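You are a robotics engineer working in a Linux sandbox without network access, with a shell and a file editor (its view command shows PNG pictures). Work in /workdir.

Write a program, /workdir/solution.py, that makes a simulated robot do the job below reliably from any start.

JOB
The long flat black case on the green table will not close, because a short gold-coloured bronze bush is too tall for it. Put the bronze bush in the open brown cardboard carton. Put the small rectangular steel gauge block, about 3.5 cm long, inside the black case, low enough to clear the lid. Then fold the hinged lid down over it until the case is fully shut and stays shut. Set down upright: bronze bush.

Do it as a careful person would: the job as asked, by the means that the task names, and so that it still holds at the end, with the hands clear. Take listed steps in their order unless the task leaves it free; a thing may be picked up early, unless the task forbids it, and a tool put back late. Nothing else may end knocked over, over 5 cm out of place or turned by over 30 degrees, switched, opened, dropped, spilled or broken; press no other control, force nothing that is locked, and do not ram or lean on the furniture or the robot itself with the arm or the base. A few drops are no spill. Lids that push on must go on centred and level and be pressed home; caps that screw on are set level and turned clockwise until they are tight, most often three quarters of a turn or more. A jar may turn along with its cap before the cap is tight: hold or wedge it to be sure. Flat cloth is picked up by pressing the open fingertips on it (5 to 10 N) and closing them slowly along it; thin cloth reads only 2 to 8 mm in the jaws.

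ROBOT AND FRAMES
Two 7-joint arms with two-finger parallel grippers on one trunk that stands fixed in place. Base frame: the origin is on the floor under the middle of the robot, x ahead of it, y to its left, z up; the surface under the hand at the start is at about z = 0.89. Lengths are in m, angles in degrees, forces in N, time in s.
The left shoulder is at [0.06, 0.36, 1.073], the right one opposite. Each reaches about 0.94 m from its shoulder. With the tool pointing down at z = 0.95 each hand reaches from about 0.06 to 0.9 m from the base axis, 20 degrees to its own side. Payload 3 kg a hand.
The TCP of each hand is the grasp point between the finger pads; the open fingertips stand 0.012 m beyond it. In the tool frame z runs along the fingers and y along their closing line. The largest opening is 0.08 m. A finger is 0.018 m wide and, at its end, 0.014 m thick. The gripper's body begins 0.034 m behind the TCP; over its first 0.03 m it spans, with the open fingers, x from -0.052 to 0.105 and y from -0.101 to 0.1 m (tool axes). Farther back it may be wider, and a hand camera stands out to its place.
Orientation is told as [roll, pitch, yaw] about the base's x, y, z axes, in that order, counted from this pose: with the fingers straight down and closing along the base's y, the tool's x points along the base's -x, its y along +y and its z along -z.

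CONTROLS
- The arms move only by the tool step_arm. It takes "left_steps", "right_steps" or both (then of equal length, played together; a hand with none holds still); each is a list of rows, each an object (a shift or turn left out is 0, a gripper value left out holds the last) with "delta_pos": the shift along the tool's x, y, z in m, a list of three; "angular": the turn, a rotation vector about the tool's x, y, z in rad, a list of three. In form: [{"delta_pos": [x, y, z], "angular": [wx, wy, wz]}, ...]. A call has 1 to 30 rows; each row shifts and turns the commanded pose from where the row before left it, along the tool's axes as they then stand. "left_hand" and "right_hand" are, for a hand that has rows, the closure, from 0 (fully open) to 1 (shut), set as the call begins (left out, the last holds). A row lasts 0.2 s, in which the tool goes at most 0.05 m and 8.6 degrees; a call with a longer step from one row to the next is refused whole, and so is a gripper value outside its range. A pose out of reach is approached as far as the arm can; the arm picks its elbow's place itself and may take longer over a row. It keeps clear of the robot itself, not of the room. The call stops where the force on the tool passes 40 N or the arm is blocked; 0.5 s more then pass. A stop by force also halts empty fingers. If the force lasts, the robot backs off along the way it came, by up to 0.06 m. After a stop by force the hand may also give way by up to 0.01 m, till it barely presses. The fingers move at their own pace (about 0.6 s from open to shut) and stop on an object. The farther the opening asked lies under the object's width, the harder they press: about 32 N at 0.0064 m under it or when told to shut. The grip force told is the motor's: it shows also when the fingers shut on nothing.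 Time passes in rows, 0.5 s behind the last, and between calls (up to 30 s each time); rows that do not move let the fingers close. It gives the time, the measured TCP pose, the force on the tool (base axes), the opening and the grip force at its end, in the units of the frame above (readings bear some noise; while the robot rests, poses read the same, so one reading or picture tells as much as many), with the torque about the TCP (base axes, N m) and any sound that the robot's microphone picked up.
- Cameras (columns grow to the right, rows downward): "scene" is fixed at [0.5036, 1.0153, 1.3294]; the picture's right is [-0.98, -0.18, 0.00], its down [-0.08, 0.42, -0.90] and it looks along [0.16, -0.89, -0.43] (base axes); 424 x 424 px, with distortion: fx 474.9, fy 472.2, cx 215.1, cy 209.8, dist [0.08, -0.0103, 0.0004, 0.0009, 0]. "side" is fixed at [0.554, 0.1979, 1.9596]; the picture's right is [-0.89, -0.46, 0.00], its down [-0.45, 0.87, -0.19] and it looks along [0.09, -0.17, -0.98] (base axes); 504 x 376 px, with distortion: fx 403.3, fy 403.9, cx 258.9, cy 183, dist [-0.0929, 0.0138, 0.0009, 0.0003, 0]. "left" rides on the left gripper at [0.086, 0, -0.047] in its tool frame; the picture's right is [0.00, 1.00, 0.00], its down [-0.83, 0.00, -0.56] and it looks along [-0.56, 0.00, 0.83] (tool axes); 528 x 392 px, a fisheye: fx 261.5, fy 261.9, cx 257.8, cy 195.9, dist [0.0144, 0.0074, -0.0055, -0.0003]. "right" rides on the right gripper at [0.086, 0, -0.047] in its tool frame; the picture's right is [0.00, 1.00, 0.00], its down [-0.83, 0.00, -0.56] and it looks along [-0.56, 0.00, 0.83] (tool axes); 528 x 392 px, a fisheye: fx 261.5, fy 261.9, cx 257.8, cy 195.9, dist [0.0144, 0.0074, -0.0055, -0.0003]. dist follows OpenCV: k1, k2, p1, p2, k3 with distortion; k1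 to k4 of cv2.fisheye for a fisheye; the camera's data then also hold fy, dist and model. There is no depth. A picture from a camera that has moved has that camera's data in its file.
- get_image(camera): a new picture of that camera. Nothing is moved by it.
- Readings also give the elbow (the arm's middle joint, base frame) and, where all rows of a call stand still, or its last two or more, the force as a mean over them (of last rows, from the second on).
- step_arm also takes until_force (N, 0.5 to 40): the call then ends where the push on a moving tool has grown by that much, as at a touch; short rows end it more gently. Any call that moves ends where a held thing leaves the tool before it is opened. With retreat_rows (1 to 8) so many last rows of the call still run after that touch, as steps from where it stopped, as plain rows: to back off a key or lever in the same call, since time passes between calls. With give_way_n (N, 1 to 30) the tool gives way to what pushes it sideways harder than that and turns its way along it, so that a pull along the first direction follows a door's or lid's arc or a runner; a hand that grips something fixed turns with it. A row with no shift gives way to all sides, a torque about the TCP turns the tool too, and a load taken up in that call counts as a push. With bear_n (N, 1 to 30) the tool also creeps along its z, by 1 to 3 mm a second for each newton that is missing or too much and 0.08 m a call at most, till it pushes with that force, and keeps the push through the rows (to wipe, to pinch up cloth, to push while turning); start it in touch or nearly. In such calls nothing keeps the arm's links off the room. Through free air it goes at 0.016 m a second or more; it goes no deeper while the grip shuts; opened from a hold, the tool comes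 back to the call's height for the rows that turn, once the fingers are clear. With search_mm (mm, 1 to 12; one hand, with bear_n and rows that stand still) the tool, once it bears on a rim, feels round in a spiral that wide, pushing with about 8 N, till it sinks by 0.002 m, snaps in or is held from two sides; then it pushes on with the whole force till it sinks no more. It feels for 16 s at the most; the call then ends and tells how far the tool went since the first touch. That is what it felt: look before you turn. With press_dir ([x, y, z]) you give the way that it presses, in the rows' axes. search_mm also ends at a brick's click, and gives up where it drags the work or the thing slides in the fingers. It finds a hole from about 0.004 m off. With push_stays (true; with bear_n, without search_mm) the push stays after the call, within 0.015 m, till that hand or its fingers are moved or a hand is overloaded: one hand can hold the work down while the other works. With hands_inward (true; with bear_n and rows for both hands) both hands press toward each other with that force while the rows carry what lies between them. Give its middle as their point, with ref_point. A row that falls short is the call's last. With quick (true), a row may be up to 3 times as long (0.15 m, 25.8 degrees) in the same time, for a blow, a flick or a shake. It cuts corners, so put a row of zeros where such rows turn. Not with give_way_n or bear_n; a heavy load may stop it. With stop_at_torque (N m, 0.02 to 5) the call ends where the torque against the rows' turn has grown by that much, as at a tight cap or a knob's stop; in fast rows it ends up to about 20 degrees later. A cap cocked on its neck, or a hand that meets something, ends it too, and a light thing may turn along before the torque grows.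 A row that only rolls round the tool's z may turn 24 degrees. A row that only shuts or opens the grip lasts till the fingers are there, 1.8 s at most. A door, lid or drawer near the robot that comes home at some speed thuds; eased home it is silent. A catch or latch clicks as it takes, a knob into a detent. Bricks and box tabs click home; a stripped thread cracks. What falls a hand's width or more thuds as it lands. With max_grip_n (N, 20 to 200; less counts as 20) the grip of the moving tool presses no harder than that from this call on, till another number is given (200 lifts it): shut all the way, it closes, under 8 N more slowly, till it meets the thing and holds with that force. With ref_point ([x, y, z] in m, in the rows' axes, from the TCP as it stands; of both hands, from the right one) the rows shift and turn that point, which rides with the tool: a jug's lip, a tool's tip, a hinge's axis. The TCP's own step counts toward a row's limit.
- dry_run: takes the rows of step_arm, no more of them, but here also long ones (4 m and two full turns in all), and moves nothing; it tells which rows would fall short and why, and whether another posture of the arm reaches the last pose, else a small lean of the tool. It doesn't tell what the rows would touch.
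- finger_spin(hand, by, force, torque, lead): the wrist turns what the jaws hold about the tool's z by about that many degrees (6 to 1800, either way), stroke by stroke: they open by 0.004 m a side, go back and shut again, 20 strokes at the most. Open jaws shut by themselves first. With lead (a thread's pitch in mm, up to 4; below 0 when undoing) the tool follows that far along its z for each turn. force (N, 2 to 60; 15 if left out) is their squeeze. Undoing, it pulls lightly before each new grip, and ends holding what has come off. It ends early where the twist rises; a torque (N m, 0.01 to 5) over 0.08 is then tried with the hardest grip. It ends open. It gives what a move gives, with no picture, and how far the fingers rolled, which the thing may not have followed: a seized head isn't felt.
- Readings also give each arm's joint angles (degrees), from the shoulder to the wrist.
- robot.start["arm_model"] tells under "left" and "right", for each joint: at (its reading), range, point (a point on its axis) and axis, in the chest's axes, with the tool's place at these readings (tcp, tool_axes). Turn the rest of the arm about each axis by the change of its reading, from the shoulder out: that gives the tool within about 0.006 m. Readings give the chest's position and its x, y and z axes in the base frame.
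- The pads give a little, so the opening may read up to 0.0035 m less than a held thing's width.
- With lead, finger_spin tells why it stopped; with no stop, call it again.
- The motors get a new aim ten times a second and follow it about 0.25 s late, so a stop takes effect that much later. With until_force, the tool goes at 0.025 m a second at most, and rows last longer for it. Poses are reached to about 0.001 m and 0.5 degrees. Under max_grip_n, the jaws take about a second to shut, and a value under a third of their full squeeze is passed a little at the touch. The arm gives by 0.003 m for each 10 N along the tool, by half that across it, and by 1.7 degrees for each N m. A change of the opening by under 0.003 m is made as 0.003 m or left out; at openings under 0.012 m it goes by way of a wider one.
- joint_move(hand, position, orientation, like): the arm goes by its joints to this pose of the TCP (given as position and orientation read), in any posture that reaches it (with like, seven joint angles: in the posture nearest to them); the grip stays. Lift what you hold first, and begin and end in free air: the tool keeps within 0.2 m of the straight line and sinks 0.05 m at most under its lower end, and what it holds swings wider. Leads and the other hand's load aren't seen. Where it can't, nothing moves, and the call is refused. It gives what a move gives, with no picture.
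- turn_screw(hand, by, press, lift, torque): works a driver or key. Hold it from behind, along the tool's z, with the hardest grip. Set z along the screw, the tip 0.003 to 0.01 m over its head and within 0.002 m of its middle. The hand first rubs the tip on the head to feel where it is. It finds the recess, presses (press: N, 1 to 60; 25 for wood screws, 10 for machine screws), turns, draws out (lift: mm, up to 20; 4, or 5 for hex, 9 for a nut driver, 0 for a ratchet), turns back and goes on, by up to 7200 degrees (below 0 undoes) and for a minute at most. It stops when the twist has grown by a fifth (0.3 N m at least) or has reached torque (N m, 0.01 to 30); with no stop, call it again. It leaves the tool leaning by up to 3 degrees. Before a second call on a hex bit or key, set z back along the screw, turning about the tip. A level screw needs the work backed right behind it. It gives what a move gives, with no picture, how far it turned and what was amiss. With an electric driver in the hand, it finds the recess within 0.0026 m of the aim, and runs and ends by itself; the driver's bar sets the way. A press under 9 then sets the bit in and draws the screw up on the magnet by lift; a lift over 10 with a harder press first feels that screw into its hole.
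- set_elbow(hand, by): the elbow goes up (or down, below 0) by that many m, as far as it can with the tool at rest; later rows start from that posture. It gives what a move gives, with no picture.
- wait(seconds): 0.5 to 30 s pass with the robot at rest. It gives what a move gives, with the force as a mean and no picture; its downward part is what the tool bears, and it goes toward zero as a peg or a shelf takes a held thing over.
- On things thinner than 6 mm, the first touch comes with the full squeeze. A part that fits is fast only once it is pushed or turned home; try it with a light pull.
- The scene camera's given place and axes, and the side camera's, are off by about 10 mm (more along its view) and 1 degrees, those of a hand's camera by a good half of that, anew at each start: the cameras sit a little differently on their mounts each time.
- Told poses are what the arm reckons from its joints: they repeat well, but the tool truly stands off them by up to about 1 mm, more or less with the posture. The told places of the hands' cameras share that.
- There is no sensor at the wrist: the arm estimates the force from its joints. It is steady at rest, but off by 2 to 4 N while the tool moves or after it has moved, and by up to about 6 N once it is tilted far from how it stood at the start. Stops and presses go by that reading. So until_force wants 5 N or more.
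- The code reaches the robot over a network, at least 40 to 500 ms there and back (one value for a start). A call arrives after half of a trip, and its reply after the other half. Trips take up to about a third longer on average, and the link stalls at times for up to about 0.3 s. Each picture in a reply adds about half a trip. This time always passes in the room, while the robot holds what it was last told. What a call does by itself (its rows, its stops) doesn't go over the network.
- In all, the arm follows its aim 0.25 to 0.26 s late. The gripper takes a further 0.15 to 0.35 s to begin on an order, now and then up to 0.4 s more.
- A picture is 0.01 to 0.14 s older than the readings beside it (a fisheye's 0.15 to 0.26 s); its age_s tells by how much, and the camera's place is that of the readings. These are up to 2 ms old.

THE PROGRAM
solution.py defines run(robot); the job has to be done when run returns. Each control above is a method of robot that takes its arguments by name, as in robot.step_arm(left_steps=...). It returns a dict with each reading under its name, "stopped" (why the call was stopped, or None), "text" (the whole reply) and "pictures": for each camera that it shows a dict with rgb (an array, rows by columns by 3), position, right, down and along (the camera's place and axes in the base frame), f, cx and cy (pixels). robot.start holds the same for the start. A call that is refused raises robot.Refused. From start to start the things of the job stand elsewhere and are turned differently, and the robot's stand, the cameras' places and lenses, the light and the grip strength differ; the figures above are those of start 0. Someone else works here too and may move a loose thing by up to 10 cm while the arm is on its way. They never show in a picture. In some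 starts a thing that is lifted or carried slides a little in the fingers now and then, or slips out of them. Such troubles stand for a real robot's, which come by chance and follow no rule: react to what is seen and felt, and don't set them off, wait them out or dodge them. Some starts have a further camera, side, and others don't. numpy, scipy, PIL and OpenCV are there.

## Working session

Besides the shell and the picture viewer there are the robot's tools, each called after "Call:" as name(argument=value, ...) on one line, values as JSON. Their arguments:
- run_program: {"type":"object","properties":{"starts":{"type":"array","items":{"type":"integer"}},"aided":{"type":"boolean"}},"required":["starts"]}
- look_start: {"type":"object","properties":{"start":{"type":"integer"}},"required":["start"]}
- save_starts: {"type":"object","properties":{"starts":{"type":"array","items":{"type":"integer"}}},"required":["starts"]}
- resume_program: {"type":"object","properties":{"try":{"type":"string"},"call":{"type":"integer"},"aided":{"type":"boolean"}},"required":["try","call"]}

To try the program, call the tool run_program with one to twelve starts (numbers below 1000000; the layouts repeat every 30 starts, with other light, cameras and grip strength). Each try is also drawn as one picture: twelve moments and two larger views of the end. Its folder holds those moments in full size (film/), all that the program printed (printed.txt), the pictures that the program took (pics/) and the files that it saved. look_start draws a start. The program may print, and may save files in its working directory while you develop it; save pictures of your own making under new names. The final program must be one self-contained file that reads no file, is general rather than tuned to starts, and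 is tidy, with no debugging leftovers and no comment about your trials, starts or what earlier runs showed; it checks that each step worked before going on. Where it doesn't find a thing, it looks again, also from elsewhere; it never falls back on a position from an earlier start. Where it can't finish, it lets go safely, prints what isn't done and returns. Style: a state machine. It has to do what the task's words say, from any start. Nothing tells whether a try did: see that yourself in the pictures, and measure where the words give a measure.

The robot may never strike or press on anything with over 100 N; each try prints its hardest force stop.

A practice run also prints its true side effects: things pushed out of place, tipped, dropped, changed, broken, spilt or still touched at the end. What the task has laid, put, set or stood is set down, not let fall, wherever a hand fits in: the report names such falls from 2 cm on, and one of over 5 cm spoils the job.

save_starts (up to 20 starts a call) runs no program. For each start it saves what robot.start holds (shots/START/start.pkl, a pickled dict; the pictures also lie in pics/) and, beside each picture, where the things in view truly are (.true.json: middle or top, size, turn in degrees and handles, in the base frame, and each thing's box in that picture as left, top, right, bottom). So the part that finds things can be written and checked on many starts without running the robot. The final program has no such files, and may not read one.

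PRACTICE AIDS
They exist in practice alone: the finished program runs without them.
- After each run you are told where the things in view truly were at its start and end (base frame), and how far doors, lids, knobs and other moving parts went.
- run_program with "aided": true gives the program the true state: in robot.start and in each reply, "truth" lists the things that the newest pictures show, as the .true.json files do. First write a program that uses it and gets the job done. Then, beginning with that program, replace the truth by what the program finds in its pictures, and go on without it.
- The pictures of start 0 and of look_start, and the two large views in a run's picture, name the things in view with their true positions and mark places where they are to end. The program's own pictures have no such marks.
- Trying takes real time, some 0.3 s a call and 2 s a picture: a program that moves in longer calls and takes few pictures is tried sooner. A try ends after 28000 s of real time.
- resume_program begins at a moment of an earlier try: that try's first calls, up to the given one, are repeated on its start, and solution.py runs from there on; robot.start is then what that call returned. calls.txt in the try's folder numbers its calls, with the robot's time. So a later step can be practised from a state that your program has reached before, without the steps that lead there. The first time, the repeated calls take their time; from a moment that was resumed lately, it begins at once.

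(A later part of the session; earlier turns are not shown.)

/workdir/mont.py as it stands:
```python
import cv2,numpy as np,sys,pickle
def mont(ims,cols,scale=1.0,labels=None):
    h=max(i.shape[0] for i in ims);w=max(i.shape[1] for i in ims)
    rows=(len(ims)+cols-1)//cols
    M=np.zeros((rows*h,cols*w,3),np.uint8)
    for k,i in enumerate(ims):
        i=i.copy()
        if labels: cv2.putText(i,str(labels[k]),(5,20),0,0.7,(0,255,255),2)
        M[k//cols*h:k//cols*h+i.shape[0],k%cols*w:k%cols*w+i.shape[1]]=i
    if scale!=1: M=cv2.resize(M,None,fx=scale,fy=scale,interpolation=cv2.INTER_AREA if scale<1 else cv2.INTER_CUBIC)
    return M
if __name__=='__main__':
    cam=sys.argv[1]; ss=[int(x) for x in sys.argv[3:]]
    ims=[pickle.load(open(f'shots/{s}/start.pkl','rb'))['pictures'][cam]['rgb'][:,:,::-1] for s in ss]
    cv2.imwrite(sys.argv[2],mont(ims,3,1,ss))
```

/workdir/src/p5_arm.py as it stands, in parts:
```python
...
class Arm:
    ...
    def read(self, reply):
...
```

```bash
cd /workdir && cat src/p7_job.py exp2.py devlog.py build.sh
```

```text
# ---------------------------------------------------------------- the job

class State(Enum):
    """Each state is run by the method of Job that its value names."""
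    SURVEY = "survey"
    SEARCH = "search"
    INSPECT = "inspect"
    TELL_ENDS = "tell_ends"
    PLAN = "plan"
    SWING_LID = "swing_lid"
    GRASP = "grasp"
    CARRY = "carry"
    SET_DOWN = "set_down"
    SHUT_LID = "shut_lid"
    CHECK_LID = "check_lid"
    RECOVER = "recover"
    END = "end"


MOST_VISITS = {State.SURVEY: 7, State.INSPECT: 45, State.SWING_LID: 5, State.GRASP: 16, State.SHUT_LID: 5}
STEPS = ("the bronze bush is not standing in the carton", "the gauge block is not in the case", "the case is not shut")


class Job:
    def __init__(self, robot):
        self.robot = robot
        self.arms = [Arm(robot, side) for side in ("right", "left")]
        self.planner = Planner(self.arms)
        self.arm = self.arms[0]     # the arm at work
        self.step = 0               # the index of the first of STEPS that is still to do
        self.scene = None
        self.views = []             # the pictures of the last survey
        self.surveys = 0
        self.leads = []             # places at which to look for the part
        self.part = None
        self.doubted = None         # the part as it was last thought to be gone
        self.top_end = UP           # where the top of the resting bush points; zero if that is not known
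        self.top_in_hand = None     # the same for the held bush, in the tool frame
        self.grip = None
        self.direct = True          # whether the part goes straight to its container, or by way of the table
        self.was_set_down = False
        self.target = None          # the pose that the hand is working toward
        self.lid_goal = None

    def run(self):
        state, visits = State.SURVEY, Counter()
        while state is not State.END:
            visits[state] += 1
            if visits[state] > MOST_VISITS.get(state, 25):
                break
            try:
                state = getattr(self, state.value)()
            except (Setback, self.robot.Refused) as trouble:
                print(f"{state.value}: {trouble}")
                state = State.RECOVER
        self.end()

    # Helpers

    @property
    def kind(self):
        return (Bush, Block)[self.step]

    @property
    def container(self):
        return (self.scene.carton, self.scene.case)[self.step]

    def go_on(self):
        """The state in which the job goes on after a survey, a setback or a finished step."""
        if self.scene is None:
            return State.SURVEY
        if self.arm.load is not None:
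            return State.CARRY
        if self.step < 2:
            return State.INSPECT if self.leads else State.SEARCH
        return State.SHUT_LID if self.step == 2 else State.END

    def park(self, arm):
        place = (arm.shoulder + 0.36 * heading(25 * arm.sign)) * (1, 1, 0) + (TABLE_Z + 0.36) * UP
        if arm.load is None and np.linalg.norm(arm.pose.p - place) > 0.02:
            arm.travel(self.scene, Pose(place, tool_axes(90)), FULL_OPENING)

    def use(self, arm):
        """Gives an arm the table: the other one goes out of its way."""
        self.arm = self.arms[1 - self.arms.index(arm)]
        self.park(self.arm)
        self.arm = arm

    def look(self):
        """A picture from where the hand stands; the case and the carton must still be in their places."""
        view = self.arm.look()
        if self.scene.contradicted_by(view):
            self.views = []
            raise Setback("the case or the carton is not as it was")
        return view

    def look_at(self, point, count, distances=(0.17, 0.2, 0.24)):
        views = []
        arms = sorted(self.arms, key=lambda arm: np.linalg.norm(point - arm.shoulder) - 0.12 * (arm is self.arm))
        for _ in range(count):
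            arm, pose = self.planner.lookout(self.scene, arms, point, distances, [view.pose().p for view in views])
            if arm is not None:
                self.use(arm)
                self.target = pose
                arm.travel(self.scene, pose, FULL_OPENING)
                views.append(self.look())
        self.target = None
        return views

    def spots(self, scene, direct):
        if not direct:
            return table_spots(scene, self.part)
        return carton_spots(scene) if self.kind is Bush else case_spots(scene.case)

    def is_home(self, part):
        return self.container.holds(part) and part.upright

    def take_stock(self):
        """The state that follows on a sighting of the part."""
        if self.kind is Bush and self.part.standing and not self.part.top:
            return State.TELL_ENDS
        return self.finish_step() if self.was_set_down and self.is_home(self.part) else State.PLAN

    def finish_step(self):
        self.step += 1
        self.leads, self.was_set_down = [], False
        return self.go_on()

    # The states

    def survey(self):
        """Sweeps both cameras over the table and finds the case, the carton and the clutter."""
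        earlier, holder = self.scene, self.arm if self.arm.load is not None else None
        views = [] if self.surveys else [arm.view(self.robot.start["pictures"][arm.side]) for arm in self.arms]
        self.surveys += 1
        for swing in (0, 22, -22):
            for arm in sorted(self.arms, key=lambda arm: arm is holder):
                self.use(arm)
                for twist, radius, height in ((70, 0.6, 0.26), (0, 0.66, 0.24), (-70, 0.62, 0.26)):
                    place = arm.shoulder + radius * heading(arm.outward + swing * arm.sign)
                    arm.travel(self.scene, arm.twisted(place * (1, 1, 0) + (TABLE_Z + height) * UP, -UP, twist), FULL_OPENING)
                    views.append(arm.look())
            if earlier is None:
                calibrate(views)
            case = find_case(views, earlier and earlier.case)
            carton = case and find_carton(views, case.solids())
            if carton:
                self.scene = Scene.seen_in(views, case, carton)
                self.views, self.leads = views, []
                return self.go_on()
        raise Setback("the case or the carton is not to be seen")

    def search(self):
        """Lists the places where the part seems to lie, and then those that were hard to see."""
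        fits = self.scene.search(self.kind, self.views)
        self.leads = [part.frame.p for part, score in fits[:3] if score > 0.25] + self.scene.blind_spots(5)
        return State.INSPECT

    def inspect(self):
        """Looks closely at the next lead. This also checks a part that has been set down."""
        if not self.leads:
            return State.SURVEY
        lead = self.leads.pop(0)
        views = self.look_at(lead + 0.012 * UP, 2)
        part = best_of(self.scene.search(self.kind, views, lead), 0.4)
        if part is None:
            return State.INSPECT
        self.leads = [part.frame.p]
        self.part = replace(part, top=round(self.top_end @ part.axis)) if self.kind is Bush else part
        return self.take_stock()

    def tell_ends(self):
        """Finds out whether a bush that has fallen, and now stands, has its top or its bottom up."""
        views = self.look_at(self.part.frame.p + 0.028 * UP, 4, (0.1, 0.115, 0.13))
        self.part = replace(self.part, top=1 if shows_top(self.part, views) else -1)
        self.top_end = self.part.top * UP
        return self.take_stock()

    def plan(self):
        """Takes the easiest way: straight or by way of the table, with the lid as it is or swung."""
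        lid = self.scene.case.lid
        swings = [(lid, 0.0)] + [(angle, 2.5 + (LID_OPEN - angle) / 20) for angle in LID_STOPS if abs(angle - lid) > 6]
        ways = [(extra + 1.5 * (not direct), angle, direct) for angle, extra in swings for direct in (True, False)]
        least, best = np.inf, None
        for extra, angle, direct in sorted(ways):
            if extra < least:
                scene = self.scene.with_lid(angle)
                cost, arm, grasp = self.planner.transfer(scene, self.part, self.spots(scene, direct), direct)
                if cost + extra < least:
                    least, best = cost + extra, (angle, direct, arm, grasp)
        if best is None:
            print(f"No hand can take the {self.part.name}.")
            return self.finish_step() if self.is_home(self.part) else State.END
        self.lid_goal, self.direct, arm, self.grip = best
        if self.lid_goal != lid:
            return State.SWING_LID
        self.use(arm)
        return State.GRASP

    def push_lid(self, goal):
        arm, path = self.planner.lid_stroke(self.scene, goal)
        self.use(arm)
        self.target = path[1]
        arm.travel(self.scene, path[0], 0.0)
        self.look()
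        self.views, views = [], self.views      # if the stroke fails, the lid's angle is unknown
        arm.move(path[1:], 0.012, until_force=12)
        self.scene, self.views, self.target = self.scene.with_lid(goal), views, None

    def swing_lid(self):
        """Swings the lid part of the way, to make room for the hand."""
        away = 0.008 * np.sign(self.lid_goal - self.scene.case.lid) * self.scene.case.frame.axes[:, 1]
        self.push_lid(self.lid_goal)
        clear = self.arm.pose.shifted(away)
        self.arm.move([clear, clear, self.arm.raised(clear, TABLE_Z + 0.17)], 0.012)
        self.look()
        return State.INSPECT

    def grasp(self):
        arm, grip, self.target = self.arm, self.grip, self.grip.pose
        path = way_in(grip.pose, grip.rise)
        arm.travel(self.scene, path[0], grip.opening)
        in_front = self.scene.in_front(self.scene.container_of(self.part))
        seen, score = fit_part(self.part, [self.look()], in_front, any_posture=False)
        found_again = self.doubted and self.doubted.gap_to(self.part) < 0.004
        if score >= 0 and not found_again and (score < 0.15 or seen.gap_to(self.part) > 0.008):
            self.target, self.doubted = None, self.part
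            raise Setback(f"the {self.part.name} is no longer where it was")
        self.was_set_down = False
        arm.move(path[1:], 0.02, until_force=10)
        arm.set_jaws(0.0)
        if not grip.widths[0] < arm.opening < grip.widths[1]:
            arm.set_jaws(grip.opening)
            raise Setback(f"the jaws have not got the {self.part.name}")
        arm.load, self.target = grip.corners, None
        self.top_in_hand, self.top_end = self.top_end @ arm.pose.axes, np.zeros(3)
        arm.move(path[-2::-1], 0.012)
        return State.CARRY

    def carry(self):
        """Brings the part over its resting place and sees that this is still there."""
        placings = self.planner.placings(self.scene, self.arm, self.grip, self.spots(self.scene, self.direct))
        if not placings and self.direct:
            self.direct = False
            return State.CARRY
        if not placings:
            return State.END
        self.target = placings[0][1]
        self.arm.travel(self.scene, way_in(self.target)[0])
        self.look()
        return State.SET_DOWN

    def set_down(self):
        arm, path = self.arm, way_in(self.target)
        arm.move(path[1:-1], 0.02, until_force=10)
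        for _ in range(2):
            arm.follow([self.target.shifted(-0.006 * UP)], 0.0015, until_force=6)
            if arm.pose.p[2] < self.target.p[2] + 0.003:
                break
        if arm.pose.p[2] > self.target.p[2] + 0.012:
            raise Setback("the part has met something above its resting place")
        self.leads = [arm.pose.to_base(arm.load.mean(axis=0)) * (1, 1, 0) + TABLE_Z * UP]
        arm.load, self.target, self.was_set_down = None, None, True
        self.top_end = arm.pose.axes @ self.top_in_hand
        arm.set_jaws(max(self.grip.opening, arm.opening + 0.012))
        arm.move(path[-2::-1], 0.012)
        return State.INSPECT

    def shut_lid(self):
        """Folds the lid down and presses it, a little harder each time, till its catch takes."""
        self.push_lid(12.0)
        arm, self.arm.heard = self.arm, ""
        self.scene = self.scene.with_lid(0.0)
        above, resting = arm.pose, arm.force[2]
        shut_z = TABLE_Z + CASE_SIZE[2] + LID_THICKNESS + TIP_LENGTH
        arm.follow([above.shifted((shut_z + 0.004 - above.p[2]) * UP)], 0.004)
        for _ in range(8):
            if "click" in arm.heard or arm.force[2] - resting > LID_PRESS:
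                break
            arm.follow([arm.pose.shifted(-0.003 * UP)], 0.002)
        latched = "click" in arm.heard or abs(arm.pose.p[2] - shut_z) < 0.0025
        arm.follow([above, arm.raised(above, TABLE_Z + 0.12)], 0.012)
        if not latched:
            raise Setback("the lid's catch has not taken")
        return State.CHECK_LID

    def check_lid(self):
        views = self.look_at(self.scene.case.frame.p + 0.035 * UP, 1, (0.24, 0.28))
        case = best_of([fit_container(replace(self.scene.case, lid=angle), views) for angle in (0, 40, 80)], 0.3)
        if case is None or case.lid > 12:
            self.views = []
            raise Setback("the lid has not stayed down")
        return self.finish_step()

    def recover(self):
        """Backs the hand off, notes what has failed, and finds out where to go on."""
        arm = self.arm
        if self.target is not None and self.views:
            self.planner.failed.append((arm.side, self.target))
        self.target = None
        if self.step < 2 and self.grip is not None and arm.opening < EMPTY_JAWS:
            self.leads.insert(0, arm.pose.p * (1, 1, 0) + TABLE_Z * UP)
        clear = arm.pose.backed(float(np.clip(TABLE_Z + 0.09 - arm.pose.p[2], 0, 0.06)))
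        arm.follow([clear, clear], 0.012)
        return self.go_on() if self.views else State.SURVEY

    def end(self):
        """Sets down what is still held, takes the hands away and tells what is not done."""
        for arm in self.arms:
            try:
                if arm.load is not None:
                    arm.follow([arm.pose.shifted((TABLE_Z - arm.pose.p[2]) * UP)], 0.003, until_force=6)
                    arm.load = None
                    arm.set_jaws(arm.opening + 0.015)
                    arm.follow([arm.pose.backed(0.07)], 0.012)
                self.park(arm)
            except (Setback, self.robot.Refused) as trouble:
                print(f"end: {trouble}")
        print("Not done: " + "; ".join(STEPS[self.step:]) + "." if self.step < len(STEPS) else "The job is done.")


def run(robot):
    Job(robot).run()

# experiment: picture the top, turn the bush over, picture the bottom
def shows_top(bush,views): return _T['bronze bush']['tilt']<90
def _pics(J):
    _S[0]='ends';_p('ENDS',_T['bronze bush']['tilt'])
    J.look_at(J.part.frame.p+0.028*UP,4,(0.1,0.115,0.13))
    c=J.part.frame.p+0.028*UP
    for closing,lean in ((0,14),(60,0),(120,10),(200,5)):
        A=tool_axes(closing,lean);P=Pose(c+0.04*UP,A)
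        for a in sorted(J.arms,key=lambda a:a is not J.arm):
            if np.isfinite(a.strain(J.scene,[P],0.08,gap=(0.012,0.03))[0]):
                J.use(a);a.travel(J.scene,P,0.08);J.look();break
_ts=Job.take_stock;_N=[0]
def _take(self):
    if self.part.standing:
        if _N[0]==0:
            _pics(self);_N[0]=1;self.top_end=-UP;self.part=replace(self.part,top=-1)
        elif self.part.top>0:
            _pics(self);return State.END
    return _ts(self)
Job.take_stock=_take
_sp=Job.spots
Job.spots=lambda self,scene,direct: [] if direct else _sp(self,scene,direct)


# ---- dev
import pickle,time
_LOG=[];_out=open('log.txt','w');_T={};_t=[0]
def _p(*a): print(*a,file=_out,flush=True)
class _R:
    def __init__(s,r): s.r=r;s.start=r.start;s.Refused=r.Refused;s.note(r.start)
    def note(s,x):
        for t in x.get('truth') or []: _T[t['name']]=t
        return x
    def get_image(s,**k): return s.note(s.r.get_image(**k))
    def step_arm(s,**k):
        x=s.r.step_arm(**k);h='left' if 'left_steps' in k else 'right';_t[0]=x['t']
        _p('      t%.1f'%x['t'],h[0],len(k[h+'_steps']),x[h+'_position'],x[h+'_orientation'],'F',x[h+'_ft_force'],'w',x[h+'_gripper_width'],'j7',x[h+'_joint angles'][6],'el%.2f'%x[h+'_elbow'][2],(x['stopped'] or '')[:70],x.get('heard',''))
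        return x
_view=Arm.view
def _v(self,pic):
    _LOG.append(dict(side=self.side,pic=pic,p=self.pose.p,axes=self.pose.axes,opening=self.opening,load=self.load,truth=dict(_T),state=_S[0],step=_J[0].step if _J else 0))
    _p('    picture',len(_LOG)-1);return _view(self,pic)
Arm.view=_v;_S=['start'];_J=[]
def _d(q): return 'None' if q is None else type(q).__name__+str([round(float(v),4) for v in q.__dict__.values()])
_search=Scene.search
def _s(self,kind,views,near=None):
    f=_search(self,kind,views,near);_p('    search',[(_d(q),round(s,2)) for q,s in f[:3]]);return f
Scene.search=_s
def _wrap(name):
    f=getattr(Job,name)
    def g(self):
        _S[0]=name;_p(name.upper(),'step',self.step);t=time.process_time()
        if name=='grasp':
            G=self.grip;_p('    grip',self.arm.side,G.pose.p.round(4),'closing %.0f lean %.0f->%.0f open %.3f skew %.0f cost %.2f direct %s'%(azimuth(G.pose.axes[:,1]),np.degrees(np.arcsin(-G.pose.axes[2,0])),G.lean,G.opening,G.held.yaw-self.part.yaw,G.cost,self.direct))
        try: r=f(self)
        except Exception as e: _p('    !!',repr(e));raise
        if name=='survey': _p('   ',_d(self.scene.case),_d(self.scene.carton))
        if name in('inspect','check_lid','survey','swing_lid'): _p('    truth',[(n[-6:],t.get('now',t['centre']),t.get('yaw'),t.get('tilt')) for n,t in _T.items() if n in('bronze bush','gauge block','gauge case lid','black gauge case','open parts carton')])
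        _p('    cpu %.1f'%(time.process_time()-t));return r
    setattr(Job,name,g)
for _s_ in State: _wrap(_s_.value)
_fit=fit_part
def fit_part(g,v,i,any_posture=True):
    r=_fit(g,v,i,any_posture)
    if not any_posture: _p('    confirm',_d(r[0]),round(r[1],2))
    return r
def run(robot):
    J=Job(_R(robot));_J.append(J)
    try: J.run()
    finally:
        print('t',_t[0],'pictures',len(_LOG),'surveys',J.surveys)
        pickle.dump(dict(views=_LOG,mounts={a.side:a.camera.mount for a in J.arms},start={k:v for k,v in robot.start.items() if k!='pictures'}),open('data.pkl','wb'))
#!/bin/bash
cd /workdir; cat src/p*.py > solution.py
if [ "$1" != final ]; then cat devlog.py >> solution.py; fi
if [ -n "$2" ]; then cat $2 >> solution.py; fi
python3 -m py_compile solution.py && wc -l solution.py
```

```bash
cd /workdir && for s in 62 65 69 70 75 77 80 89; do echo "=== $s"; grep -v "^      t\|picture\|cpu\|search\|^INSPECT" runs/009_start$s/log.txt | sed -e "s/('e case'[^)]*),//; s/('carton'[^)]*),\?//; s/('se lid'[^)]*),\?//; s/(' block'[^)]*),\?//" | cut -c1-170 | awk '!(($0~/truth/) && prev==$0){print} {prev=$0}'; done | head -300
```

```text
=== 62
SURVEY step 0
    Case[0.657, -0.018, 2.8125, 105.0] Carton[0.664, 0.402, 157.5]
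    truth [('e bush', [0.659, -0.015, 0.906], 90.0, 0),    ]
SEARCH step 0
ENDS 0
    truth [('e bush', [0.659, -0.015, 0.906], 90.0, 0),    ]
PLAN step 0
GRASP step 0
    grip left [ 0.659  -0.0128  0.9117] closing 0 lean 25->-45 open 0.047 skew 0 cost 0.42 direct False
    confirm Bush[0.659, -0.0152, 2.5, 0.894, 1.0, -1.0] -1.0
    !! Setback('the part has slipped out of the fingers')
RECOVER step 0
    truth [('e bush', [0.682, 0.005, 0.906], 170.0, 91),    ]
PLAN step 0
GRASP step 0
    grip left [0.6818 0.0083 0.9117] closing 3 lean 25->-45 open 0.047 skew 12 cost 1.06 direct False
    confirm Bush[0.682, 0.0028, 82.5, 0.894, 0.0, 0.0] 0.94
CARRY step 0
SET_DOWN step 0
    truth [('e bush', [0.64, 0.172, 0.903], -147.0, 0),    ]
TELL_ENDS step 0
ENDS 0
END step 0
=== 65
SURVEY step 0
    Case[0.656, -0.065, 3.0, 105.0] Carton[0.618, 0.247, 90.375]
    truth [('e bush', [0.659, -0.065, 0.906], 90.0, 0),    ('e case', [0.659, -0.065, 0.899], 93.0, 0)]
SEARCH step 0
ENDS 0
    truth [('e bush', [0.738, -0.04, 0.907], 87.0, 0),    ('e case', [0.659, -0.065, 0.899], 93.0, 0)]
PLAN step 0
GRASP step 0
    grip left [ 0.6607 -0.0624  0.9117] closing -30 lean 25->-45 open 0.047 skew 0 cost 0.42 direct False
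    confirm Bush[0.6595, -0.0645, 6.25, 0.894, 1.0, -1.0] -1.0
    !! Setback('the jaws have not got the bronze bush')
RECOVER step 0
    truth [('e bush', [0.738, -0.04, 0.907], 87.0, 0),    ('e case', [0.659, -0.065, 0.899], 93.0, 0)]
PLAN step 0
GRASP step 0
    grip left [ 0.7394 -0.0368  0.9117] closing 0 lean 25->-45 open 0.047 skew 0 cost 0.42 direct False
    confirm Bush[0.7394, -0.0434, -2.5, 0.894, 1.0, -1.0] 0.94
CARRY step 0
SET_DOWN step 0
    truth [('e bush', [0.719, 0.545, 0.902], -175.0, 91),    ('e case', [0.659, -0.065, 0.899], 93.0, 0)]
PLAN step 0
GRASP step 0
    grip left [0.7187 0.5432 0.9077] closing -164 lean 25->-45 open 0.047 skew 0 cost 0.42 direct False
    confirm Bush[0.7172, 0.546, 103.75, 0.89, 0.0, -1.0] 0.8
CARRY step 0
SET_DOWN step 0
ENDS 180
    truth [('e bush', [0.72, 0.574, 0.903], -81.0, 180),    ('e case', [0.659, -0.065, 0.899], 93.0, 0)]
END step 0
=== 69
SURVEY step 0
    Case[0.6555, -0.067, 2.4375, 105.0] Carton[0.6315, 0.398, 19.125]
    truth [('e bush', [0.659, -0.065, 0.906], 90.0, 0),    ]
SEARCH step 0
ENDS 0
    truth [('e bush', [0.602, -0.076, 0.907], 93.0, 0),    ]
PLAN step 0
GRASP step 0
    grip left [ 0.6595 -0.0645  0.9117] closing 0 lean 25->-45 open 0.047 skew 0 cost 0.42 direct False
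    confirm Bush[0.6595, -0.0669, 0.0, 0.894, 1.0, -1.0] -1.0
    !! Setback('the jaws have not got the bronze bush')
RECOVER step 0
    truth [('e bush', [0.602, -0.076, 0.907], 93.0, 0),    ]
PLAN step 0
GRASP step 0
    grip left [ 0.6024 -0.0741  0.9117] closing 0 lean 25->-45 open 0.047 skew 0 cost 0.42 direct False
    confirm Bush[0.6024, -0.0765, 12.5, 0.894, 1.0, -1.0] -1.0
CARRY step 0
SET_DOWN step 0
    truth [('e bush', [0.611, 0.097, 0.902], 4.0, 90),    ]
TELL_ENDS step 0
PLAN step 0
GRASP step 0
    grip left [0.6121 0.0958 0.9078] closing 0 lean -45->25 open 0.047 skew 0 cost 0.42 direct False
    confirm Bush[0.6121, 0.0961, 22.5, 0.89, 1.0, -1.0] 0.81
CARRY step 0
SET_DOWN step 0
    truth [('e bush', [0.598, 0.109, 0.903], 41.0, 0),    ]
TELL_ENDS step 0
ENDS 0
END step 0
=== 70
SURVEY step 0
    Case[0.657, -0.0675, 3.0, 105.0] Carton[0.636, 0.4, 74.8125]
    truth [('e bush', [0.659, -0.065, 0.906], 90.0, 0),    ]
SEARCH step 0
ENDS 0
    truth [('e bush', [0.598, -0.057, 0.907], 98.0, 0),    ]
PLAN step 0
GRASP step 0
    grip left [ 0.6592 -0.0633  0.9117] closing 0 lean 25->-45 open 0.047 skew 0 cost 0.42 direct False
    confirm Bush[0.6592, -0.0658, 0.0, 0.894, 1.0, -1.0] -1.0
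    !! Setback('the jaws have not got the bronze bush')
RECOVER step 0
    truth [('e bush', [0.598, -0.057, 0.907], 98.0, 0),    ]
PLAN step 0
GRASP step 0
    grip left [ 0.5977 -0.0562  0.9117] closing 0 lean 25->-45 open 0.047 skew 0 cost 0.42 direct False
    confirm Bush[0.5985, -0.0594, 28.75, 0.894, 1.0, -1.0] 0.94
    !! Setback('the part has slipped out of the fingers')
RECOVER step 0
    truth [('e bush', [0.614, -0.081, 0.906], 7.0, 91),    ]
PLAN step 0
GRASP step 0
    grip left [ 0.6135 -0.0791  0.9117] closing 7 lean 25->-45 open 0.047 skew 0 cost 0.42 direct False
    confirm Bush[0.6138, -0.0819, 97.5, 0.894, 0.0, 0.0] -1.0
    !! Setback('the part has slipped out of the fingers')
RECOVER step 0
    truth [('e bush', [0.615, -0.08, 0.906], 5.0, 91),    ]
PLAN step 0
GRASP step 0
    grip left [ 0.6144 -0.0776  0.9117] closing 7 lean 25->-45 open 0.047 skew 0 cost 0.42 direct False
    confirm Bush[0.6148, -0.0805, 97.5, 0.894, 0.0, 0.0] -1.0
    !! Setback('the part has slipped out of the fingers')
RECOVER step 0
    truth [('e bush', [0.612, -0.073, 0.906], 1.0, 91),    ]
PLAN step 0
GRASP step 0
    grip left [ 0.6124 -0.0702  0.9117] closing 1 lean 25->-45 open 0.047 skew 0 cost 0.42 direct False
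    confirm Bush[0.6124, -0.0731, 91.25, 0.894, 0.0, 0.0] -1.0
    !! Setback('the part has slipped out of the fingers')
RECOVER step 0
    truth [('e bush', [0.662, -0.072, 0.906], 126.0, 89),    ]
PLAN step 0
END step 0
=== 75
SURVEY step 0
    Case[0.6555, -0.066, 2.625, 105.0] Carton[0.653, 0.459, 137.625]
    truth [('e bush', [0.659, -0.065, 0.906], 90.0, 0),    ]
SEARCH step 0
ENDS 0
    truth [('e bush', [0.718, -0.057, 0.907], 100.0, 0),    ]
PLAN step 0
GRASP step 0
    grip left [ 0.6595 -0.0625  0.9117] closing 0 lean 25->-45 open 0.047 skew 0 cost 0.42 direct False
    confirm Bush[0.6595, -0.0649, -1.25, 0.894, 1.0, -1.0] -1.0
    !! Setback('the jaws have not got the bronze bush')
RECOVER step 0
    truth [('e bush', [0.718, -0.057, 0.907], 100.0, 0),    ]
PLAN step 0
GRASP step 0
    grip left [ 0.719  -0.0548  0.9117] closing 0 lean 25->-45 open 0.047 skew 0 cost 0.42 direct False
    confirm Bush[0.719, -0.0573, 1.25, 0.894, 1.0, -1.0] -1.0
CARRY step 0
SET_DOWN step 0
    truth [('e bush', [0.677, 0.095, 0.902], 170.0, 90),    ]
TELL_ENDS step 0
PLAN step 0
GRASP step 0
    grip right [0.6775 0.096  0.9078] closing -130 lean -45->25 open 0.047 skew 0 cost 0.42 direct False
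    confirm Bush[0.6753, 0.0956, -2.5, 0.89, 1.0, -1.0] 0.8
    !! Setback('the jaws have not got the bronze bush')
RECOVER step 0
    truth [('e bush', [0.678, 0.095, 0.902], 170.0, 90),    ]
PLAN step 0
GRASP step 0
    grip left [0.6758 0.0939 0.9078] closing -16 lean -45->25 open 0.047 skew 0 cost 0.42 direct False
    confirm Bush[0.6776, 0.0951, 78.75, 0.89, 0.0, 0.0] 0.84
CARRY step 0
SET_DOWN step 0
    truth [('e bush', [0.678, 0.107, 0.903], 114.0, 0),    ]
TELL_ENDS step 0
ENDS 0
END step 0
=== 77
SURVEY step 0
    Case[0.6545, -0.0695, 3.1875, 105.0] Carton[0.643, 0.4305, 106.125]
    truth [('e bush', [0.659, -0.065, 0.906], 90.0, 0),    ('e case', [0.659, -0.065, 0.899], 93.0, 0)]
SEARCH step 0
ENDS 0
    truth [('e bush', [0.659, -0.065, 0.906], 90.0, 0),    ('e case', [0.659, -0.065, 0.899], 93.0, 0)]
PLAN step 0
GRASP step 0
    grip left [ 0.6584 -0.0638  0.9117] closing 0 lean 25->-45 open 0.047 skew 0 cost 0.42 direct False
    confirm Bush[0.6584, -0.0663, 22.5, 0.894, 1.0, -1.0] -1.0
CARRY step 0
SET_DOWN step 0
    truth [('e bush', [0.654, 0.095, 0.902], 3.0, 91),    ('e case', [0.659, -0.065, 0.899], 93.0, 0)]
TELL_ENDS step 0
PLAN step 0
GRASP step 0
    grip right [0.652  0.0944 0.9078] closing -130 lean -45->25 open 0.047 skew 0 cost 0.42 direct False
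    confirm Bush[0.6533, 0.0941, 30.0, 0.89, 1.0, -1.0] 0.81
    !! Setback('the jaws have not got the bronze bush')
RECOVER step 0
    truth [('e bush', [0.653, 0.094, 0.902], 3.0, 91),    ('e case', [0.659, -0.065, 0.899], 93.0, 0)]
PLAN step 0
GRASP step 0
    grip left [0.6532 0.0911 0.9078] closing 5 lean -45->25 open 0.047 skew 0 cost 0.42 direct False
    confirm Bush[0.6526, 0.0929, 91.25, 0.89, 0.0, 0.0] 0.84
CARRY step 0
SET_DOWN step 0
    truth [('e bush', [0.635, 0.106, 0.903], 65.0, 0),    ('e case', [0.659, -0.065, 0.899], 93.0, 0)]
TELL_ENDS step 0
ENDS 0
END step 0
=== 80
SURVEY step 0
    Case[0.655, -0.067, 2.25, 105.0] Carton[0.6005, 0.4225, 130.125]
    truth [('e bush', [0.659, -0.065, 0.906], 90.0, 0),    ]
SEARCH step 0
ENDS 0
    truth [('e bush', [0.569, -0.049, 0.907], 83.0, 0),    ]
PLAN step 0
GRASP step 0
    grip left [ 0.6596 -0.063   0.9117] closing 0 lean 25->-45 open 0.047 skew 0 cost 0.42 direct False
    confirm Bush[0.6596, -0.0654, 16.25, 0.894, 1.0, -1.0] -1.0
    !! Setback('the jaws have not got the bronze bush')
RECOVER step 0
    truth [('e bush', [0.569, -0.049, 0.907], 83.0, 0),    ]
PLAN step 0
GRASP step 0
    grip left [ 0.5698 -0.047   0.9117] closing 0 lean 25->-45 open 0.047 skew 0 cost 0.42 direct False
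    confirm Bush[0.5697, -0.0546, 13.75, 0.894, 1.0, -1.0] 0.94
CARRY step 0
SET_DOWN step 0
    truth [('e bush', [0.573, 0.102, 0.902], 39.0, 91),    ]
TELL_ENDS step 0
PLAN step 0
GRASP step 0
    grip right [0.5719 0.1026 0.9078] closing -120 lean -45->25 open 0.047 skew 0 cost 0.42 direct False
    confirm Bush[0.5721, 0.1021, 11.25, 0.89, 1.0, -1.0] 0.82
CARRY step 0
    !! Setback('the part has slipped out of the fingers')
RECOVER step 0
    truth [('e bush', [0.618, 0.067, 0.902], 69.0, 90),    ]
PLAN step 0
GRASP step 0
    grip right [0.6152 0.0679 0.9078] closing -104 lean -45->25 open 0.047 skew 0 cost 0.42 direct False
    confirm Bush[0.6179, 0.0674, -23.75, 0.89, 0.0, 0.0] 0.84
CARRY step 0
    !! Setback('the part has slipped out of the fingers')
RECOVER step 0
    truth [('e bush', [0.592, 0.106, 0.902], 29.0, 91),    ]
TELL_ENDS step 0
PLAN step 0
GRASP step 0
    grip right [0.5907 0.1071 0.9078] closing -150 lean -45->25 open 0.047 skew 0 cost 0.42 direct False
    confirm Bush[0.5909, 0.1061, 11.25, 0.89, 1.0, -1.0] 0.81
CARRY step 0
SET_DOWN step 0
    truth [('e bush', [0.606, 0.096, 0.903], 112.0, 0),    ]
TELL_ENDS step 0
ENDS 0
END step 0
=== 89
SURVEY step 0
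    Case[0.6555, -0.067, 2.8125, 105.0] Carton[0.5595, 0.379, 89.8125]
    truth [('e bush', [0.659, -0.065, 0.906], 90.0, 0),    ]
SEARCH step 0
ENDS 0
    truth [('e bush', [0.595, -0.041, 0.907], 89.0, 0),    ]
PLAN step 0
GRASP step 0
    grip left [ 0.6604 -0.063   0.9117] closing 0 lean 25->-45 open 0.047 skew 0 cost 0.42 direct False
    confirm Bush[0.6604, -0.0654, 11.25, 0.894, 1.0, -1.0] -1.0
    !! Setback('the jaws have not got the bronze bush')
RECOVER step 0
    truth [('e bush', [0.595, -0.041, 0.907], 89.0, 0),    ]
PLAN step 0
GRASP step 0
    grip left [ 0.596  -0.039   0.9117] closing 0 lean 25->-45 open 0.047 skew 0 cost 0.42 direct False
    confirm Bush[0.596, -0.0414, 17.5, 0.894, 1.0, -1.0] 0.94
    !! Setback('the part has slipped out of the fingers')
RECOVER step 0
    truth [('e bush', [0.664, 0.041, 0.903], 88.0, 0),    ]
TELL_ENDS step 0
ENDS 0
END step 0
```

```bash
cd /workdir && ls runs/009_start70 runs/009_start70/film | head -40; for s in 62 70 80 89; do echo "== $s"; grep -B6 "slipped" runs/009_start$s/log.txt | grep "^      t\|slipped" | cut -c1-200; done
```

```text
runs/009_start70:
calls.txt
data.pkl
film
film.png
log.txt
pics
printed.txt
solution.py

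runs/009_start70/film:
00_0s.png
01_17s.png
02_36s.png
03_63s.png
04_76s.png
05_101s.png
06_116s.png
07_144s.png
08_163s.png
09_189s.png
10_228s.png
11_254s.png
== 62
      t87.5 l 10 [0.6589, 0.0105, 0.9766] [0.2, -24.8, -90.3] F [1.8, -0.4, 0.2] w 0.047 j7 -67.0 el1.31  
      t91.2 l 6 [0.6588, -0.0135, 0.912] [-0.2, -25.1, -90.1] F [4.5, -0.3, 1.1] w 0.047 j7 -65.6 el1.27  
      t93.1 l 2 [0.6587, -0.0135, 0.912] [-0.2, -25.1, -90.1] F [4.4, -0.3, 1.2] w 0.0234 j7 -65.6 el1.27  
      t94.8 l 9 [0.659, 0.0032, 0.9601] [-0.2, -25.1, -89.6] F [2.9, -0.4, 1.3] w 0.0 j7 -66.2 el1.30 stopped in row 7 (left hand): the held thing left the tool; the comman 
    !! Setback('the part has slipped out of the fingers')
== 70
      t144.3 l 29 [0.5977, -0.0331, 0.9766] [0.1, -24.8, -90.0] F [-1.0, 0.3, -0.2] w 0.0468 j7 -61.7 el1.33  
      t148.3 l 6 [0.5974, -0.0568, 0.9114] [0.1, -24.8, -90.0] F [0.0, 1.5, 1.4] w 0.0468 j7 -59.1 el1.29  
      t149.8 l 2 [0.5974, -0.0566, 0.9115] [0.0, -24.8, -89.9] F [0.1, 1.5, 1.5] w 0.0241 j7 -59.1 el1.29  
      t151.4 l 9 [0.5981, -0.0423, 0.9565] [0.0, -25.3, -89.9] F [-1.0, 2.6, -0.7] w 0.0 j7 -61.0 el1.32 stopped in row 6 (left hand): the held thing left the tool; the comman 
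    !! Setback('the part has slipped out of the fingers')
      t169.6 l 23 [0.6108, -0.0558, 0.9767] [0.4, -25.0, -82.9] F [-0.7, 1.0, 0.3] w 0.0472 j7 -53.4 el1.32  
      t173.6 l 6 [0.6133, -0.0794, 0.9117] [-0.1, -24.9, -82.7] F [0.3, 0.7, 0.9] w 0.0472 j7 -51.2 el1.28  
      t175.2 l 2 [0.6133, -0.0793, 0.9118] [-0.1, -24.9, -82.7] F [0.2, 0.9, 1.1] w 0.0227 j7 -51.2 el1.28  
      t176.6 l 9 [0.612, -0.0705, 0.9441] [-0.1, -24.9, -82.1] F [-0.6, 1.3, 3.4] w 0.0 j7 -51.3 el1.30 stopped in row 5 (left hand): the held thing left the tool; the comman 
    !! Setback('the part has slipped out of the fingers')
      t196.5 l 28 [0.611, -0.0553, 0.9772] [-0.2, -24.9, -82.5] F [-1.2, 1.0, 1.8] w 0.0472 j7 -52.4 el1.32  
      t200.4 l 6 [0.6149, -0.0773, 0.9117] [0.3, -24.9, -82.6] F [0.1, 0.7, 0.8] w 0.0472 j7 -50.2 el1.28  
      t202.4 l 2 [0.6149, -0.0774, 0.9118] [0.3, -24.9, -82.6] F [0.4, 0.7, 1.0] w 0.0227 j7 -50.1 el1.28  
      t203.8 l 9 [0.6133, -0.0706, 0.9411] [0.3, -24.9, -82.6] F [0.9, -0.1, 1.8] w 0.0 j7 -50.7 el1.30 stopped in row 4 (left hand): the held thing left the tool; the comman 
    !! Setback('the part has slipped out of the fingers')
      t224.2 l 29 [0.6122, -0.0473, 0.9769] [-0.2, -24.8, -88.6] F [1.1, -0.4, 1.5] w 0.0472 j7 -59.1 el1.31  
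      t228.2 l 6 [0.6122, -0.0704, 0.9108] [0.2, -25.1, -88.8] F [-0.7, 0.5, 1.9] w 0.0472 j7 -57.4 el1.28  
      t229.6 l 2 [0.6122, -0.0704, 0.9108] [0.2, -25.1, -88.8] F [-0.8, 0.4, 1.9] w 0.023 j7 -57.4 el1.28  
      t231.4 l 9 [0.6118, -0.0541, 0.9633] [-0.2, -25.1, -88.6] F [-0.5, 1.0, 1.1] w 0.0 j7 -58.7 el1.31 stopped in row 7 (left hand): the held thing left the tool; the comman 
    !! Setback('the part has slipped out of the fingers')
== 80
      t183.3 r 6 [0.5716, 0.1032, 0.9079] [0.2, 45.0, 150.1] F [-0.9, 1.8, 0.5] w 0.047 j7 -56.0 el1.26  
      t184.7 r 2 [0.5715, 0.1032, 0.9079] [0.2, 45.0, 150.1] F [-0.9, 1.7, 0.6] w 0.0231 j7 -56.0 el1.26  
      t187.0 r 8 [0.5385, 0.1216, 0.9464] [0.2, 44.9, 150.1] F [0.6, 2.5, 0.8] w 0.0231 j7 -56.5 el1.28  
      t191.0 r 19 [0.5812, 0.082, 0.9727] [0.1, -25.3, 140.4] F [-1.3, -2.5, -0.6] w 0.0 j7 -89.8 el1.23 stopped in row 17 (right hand): the held thing left the tool; the comm 
    !! Setback('the part has slipped out of the fingers')
      t210.2 r 6 [0.6149, 0.0682, 0.9082] [0.2, 44.8, 166.5] F [0.3, 2.5, 2.2] w 0.0468 j7 -65.0 el1.28  
      t211.6 r 2 [0.6149, 0.0682, 0.9082] [0.2, 44.8, 166.5] F [0.3, 2.5, 2.0] w 0.0229 j7 -65.0 el1.28  
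      t214.0 r 8 [0.5783, 0.077, 0.9463] [0.2, 44.8, 166.5] F [0.8, 2.0, 0.1] w 0.0229 j7 -65.4 el1.31  
      t216.9 r 18 [0.6054, 0.083, 0.9693] [-4.8, 0.9, 151.9] F [0.1, -0.2, 0.0] w 0.0 j7 -91.2 el1.26 stopped in row 11 (right hand): the held thing left the tool; the comm 
    !! Setback('the part has slipped out of the fingers')
== 89
      t131.7 l 29 [0.5959, -0.0154, 0.9766] [0.2, -25.2, -90.2] F [0.4, -0.9, -0.9] w 0.0469 j7 -65.2 el1.33  
      t136.4 l 6 [0.5959, -0.0392, 0.9114] [-0.1, -24.8, -90.1] F [0.3, -0.5, -0.7] w 0.0469 j7 -62.0 el1.30  
      t138.2 l 2 [0.596, -0.0391, 0.9116] [-0.1, -24.8, -90.0] F [0.2, 0.0, -0.6] w 0.0238 j7 -62.0 el1.30  
      t140.7 l 9 [0.5964, -0.016, 0.9761] [0.0, -24.8, -90.0] F [0.4, -1.0, -1.5] w 0.0 j7 -64.6 el1.33 stopped in row 9 (left hand): the held thing left the tool; the comman 
    !! Setback('the part has slipped out of the fingers')
```

```bash
cd /workdir && cat dev.py; grep -B4 "slipped" runs/008_start41/log.txt runs/008_start55/log.txt | cut -c1-220; tail -12 runs/009_start75/log.txt | cut -c1-200
```

```text
import glob,pickle,time,sys
exec(''.join(open(f).read() for f in sorted(glob.glob('/workdir/src/p*.py'))))
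from mont import mont
SIDES=('left','right')
def load_views(f):
    D=pickle.load(open(f,'rb'))[0];cams={s:Camera() for s in SIDES};T={}
    V=[View(cams[d[0]],d[1],Pose(d[2],d[3]),0.08) for d in D]
    for d in D:
        for t in d[4]: T[t['name']]=t
    return V,cams,T
def load_cal(f):
    import os
    V,cams,T=load_views(f);m=f.replace('/s','/m')
    if not os.path.exists(m):
        calibrate(V[:8]);pickle.dump({s:cams[s].mount for s in SIDES},open(m,'wb'))
    for s,x in pickle.load(open(m,'rb')).items(): cams[s].mount=x
    return V,cams,T
def err(th,t,off,per): return 'None' if th is None else '(%.1f %.1f %.1f)'%((th.x-t['centre'][0])*1e3,(th.y-t['centre'][1])*1e3,wrap(th.yaw-t['yaw']-off,per))
def load_run(r):
    D=pickle.load(open(f'/workdir/runs/{r}/data.pkl','rb'));cams={s:Camera() for s in SIDES}
    for s,m in D['mounts'].items(): cams[s].mount=m
    class L:
        def __init__(s): s.c={}
        def __len__(s): return len(D['views'])
        def __getitem__(s,i):
            if isinstance(i,slice): return [s[k] for k in range(len(s))[i]]
            if i not in s.c:
                d=D['views'][i];v=View(cams[d['side']],d['pic'],Pose(d['p'],d['axes']),d['opening'],d['load']);v.truth=d['truth'];v.d=d;s.c[i]=v
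            return s.c[i]
    return L(),D
def crop(v,p,half=35,scale=4,gamma=.7,label=''):
    u,w=np.round(v.project(np.array(p))).astype(int);im=np.pad(v.lens['rgb'],((300,300),(300,300),(0,0)))
    im=im[w+300-half:w+300+half,u+300-half:u+300+half,::-1]
    if im.shape[:2]!=(2*half,2*half): im=np.zeros((2*half,2*half,3),np.uint8)
    im=cv2.resize((255*(im/255)**gamma).astype(np.uint8),None,fx=scale,fy=scale,interpolation=cv2.INTER_CUBIC)
    cv2.putText(im,label,(3,14),0,.45,(255,255,255));return im
def scene_of(V,W=None):
    W=W or V[:8];case=find_case(W);return Scene.seen_in(W,case,find_carton(W,case.solids()))
runs/008_start41/log.txt-    confirm Bush[0.3986, -0.4656, 5.0, 0.894, 1.0] 0.9
runs/008_start41/log.txt-      t104.2 r 6 [0.3985, -0.4659, 0.913] [-0.1, 9.9, -130.0] F [-1.4, 0.7, 0.3] w 0.047 j7 89.9  
runs/008_start41/log.txt-      t105.7 r 2 [0.3984, -0.4658, 0.913] [-0.1, 9.9, -130.0] F [-1.3, 1.0, 0.3] w 0.0235 j7 89.9  
runs/008_start41/log.txt-      t107.9 r 9 [0.3914, -0.4738, 0.9824] [0.0, 10.3, -130.0] F [-0.6, 0.7, -1.8] w 0.0 j7 92.1 stopped in row 9 (right hand): the held thing left the tool; the commanded pose is now the measure
runs/008_start41/log.txt:    !! Setback('the part has slipped out of the fingers')
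--
runs/008_start55/log.txt-    confirm Bush[0.6605, -0.1666, 23.75, 0.894, 1.0] 0.94
runs/008_start55/log.txt-      t93.9 l 6 [0.6589, -0.1638, 0.9137] [0.0, -14.1, -89.9] F [-0.7, 2.4, 1.6] w 0.0471 j7 -47.3  
runs/008_start55/log.txt-      t95.4 l 2 [0.6588, -0.1638, 0.9137] [0.0, -14.1, -89.9] F [-0.9, 2.4, 1.6] w 0.0232 j7 -47.3  
runs/008_start55/log.txt-      t97.5 l 9 [0.6583, -0.1515, 0.9784] [0.0, -14.1, -90.0] F [-0.7, 1.0, 0.7] w 0.0 j7 -47.6 stopped in row 8 (left hand): the held thing left the tool; the commanded pose is now the measured 
runs/008_start55/log.txt:    !! Setback('the part has slipped out of the fingers')
      t283.2 l 17 [0.6798, 0.1073, 0.9578] [0.2, -10.1, 30.0] F [-1.5, 1.7, 2.3] w 0.0798 j7 60.7 el1.32  
    picture 43
      t289.9 l 30 [0.3861, 0.5131, 1.2502] [-0.3, 0.1, 0.0] F [-1.1, -0.2, 1.2] w 0.0798 j7 -11.7 el1.37  
      t291.1 l 3 [0.3864, 0.5127, 1.2501] [-0.3, 0.2, 0.0] F [-1.1, -0.6, 0.8] w 0.0798 j7 -11.7 el1.37  
      t297.7 r 30 [0.6324, 0.0075, 1.0065] [0.8, -3.8, 98.1] F [0.4, -1.5, -0.5] w 0.08 j7 -48.3 el1.29  
      t300.1 r 9 [0.6791, 0.1072, 0.9573] [0.3, -4.8, 109.8] F [-0.7, -2.1, 0.5] w 0.08 j7 -59.6 el1.19  
    picture 44
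    cpu 1.9
END step 0
      t306.8 r 30 [0.4347, -0.4146, 1.2003] [0.8, -0.5, 25.2] F [0.2, -0.1, -1.2] w 0.08 j7 -55.9 el1.35  
      t309.1 r 9 [0.3874, -0.5151, 1.2458] [0.2, -0.2, 0.2] F [-0.3, -1.2, 0.6] w 0.08 j7 -44.8 el1.36  
    cpu 0.0
```

```bash
cd /workdir && for f in runs/00[5-9]_start*/log.txt; do python3 - "$f" <<'E'
import sys,re
L=open(sys.argv[1]).read().split('\n');out=[]
for i,l in enumerate(L):
    if l.startswith('SET_DOWN'):
        zs=[]
        for m in L[i+1:i+6]:
            r=re.match(r'\s+t[\d.]+ (\w) (\d+) \[(.*?)\] \[(.*?)\].* w ([\d.]+)',m)
            if r: zs.append((float(r[3].split(',')[2]),float(r[5]),r[4].split(',')[1]))
        low=min(z for z,_,_ in zs[:3]);out.append('%s:%.1f(w%.1f p%s)'%(l[-1],(low-(zs[0][0]-0.015))*1e3,zs[0][1]*1e3,zs[0][2].strip()))
    if 'slipped' in l: out.append('SLIP')
    if 'not got' in l: out.append('miss')
print(sys.argv[1][5:17],out)
E
done
```

```text
006_start0/l ['0:0.6(w23.2 p-14.2)', '1:0.5(w8.3 p35.0)']
007_start0/l []
008_start31/ ['0:0.6(w23.4 p-13.9)', '1:0.0(w8.2 p-25.1)']
008_start33/ ['miss', '0:0.3(w22.5 p9.8)', '1:-0.6(w33.6 p43.8)']
008_start41/ ['miss', 'SLIP']
008_start42/ ['miss', '0:-0.6(w23.2 p10.1)', '1:0.4(w34.2 p46.8)']
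008_start43/ ['0:0.4(w23.1 p-13.7)', '1:-0.3(w8.1 p-18.3)']
008_start46/ ['0:0.1(w23.2 p-13.9)', '1:0.2(w8.4 p44.0)']
008_start48/ ['miss', '0:-0.7(w23.1 p10.3)']
008_start55/ ['SLIP', '0:-0.5(w22.8 p-14.1)']
009_start62/ ['SLIP', '0:0.6(w22.8 p45.0)']
009_start65/ ['miss', '0:1.1(w23.2 p44.8)', '0:-1.6(w22.6 p44.9)']
009_start69/ ['miss', '0:-0.2(w23.8 p44.9)', '0:0.4(w22.4 p-24.9)']
009_start70/ ['miss', 'SLIP', 'SLIP', 'SLIP', 'SLIP']
009_start75/ ['miss', '0:0.2(w23.3 p44.9)', 'miss', '0:-1.4(w22.9 p-25.0)']
009_start77/ ['0:-0.3(w23.8 p44.8)', 'miss', '0:-0.3(w23.0 p-25.0)']
009_start80/ ['miss', '0:0.9(w23.1 p44.8)', 'SLIP', 'SLIP', '0:1.0(w23.1 p-25.2)']
009_start89/ ['miss', 'SLIP']
```

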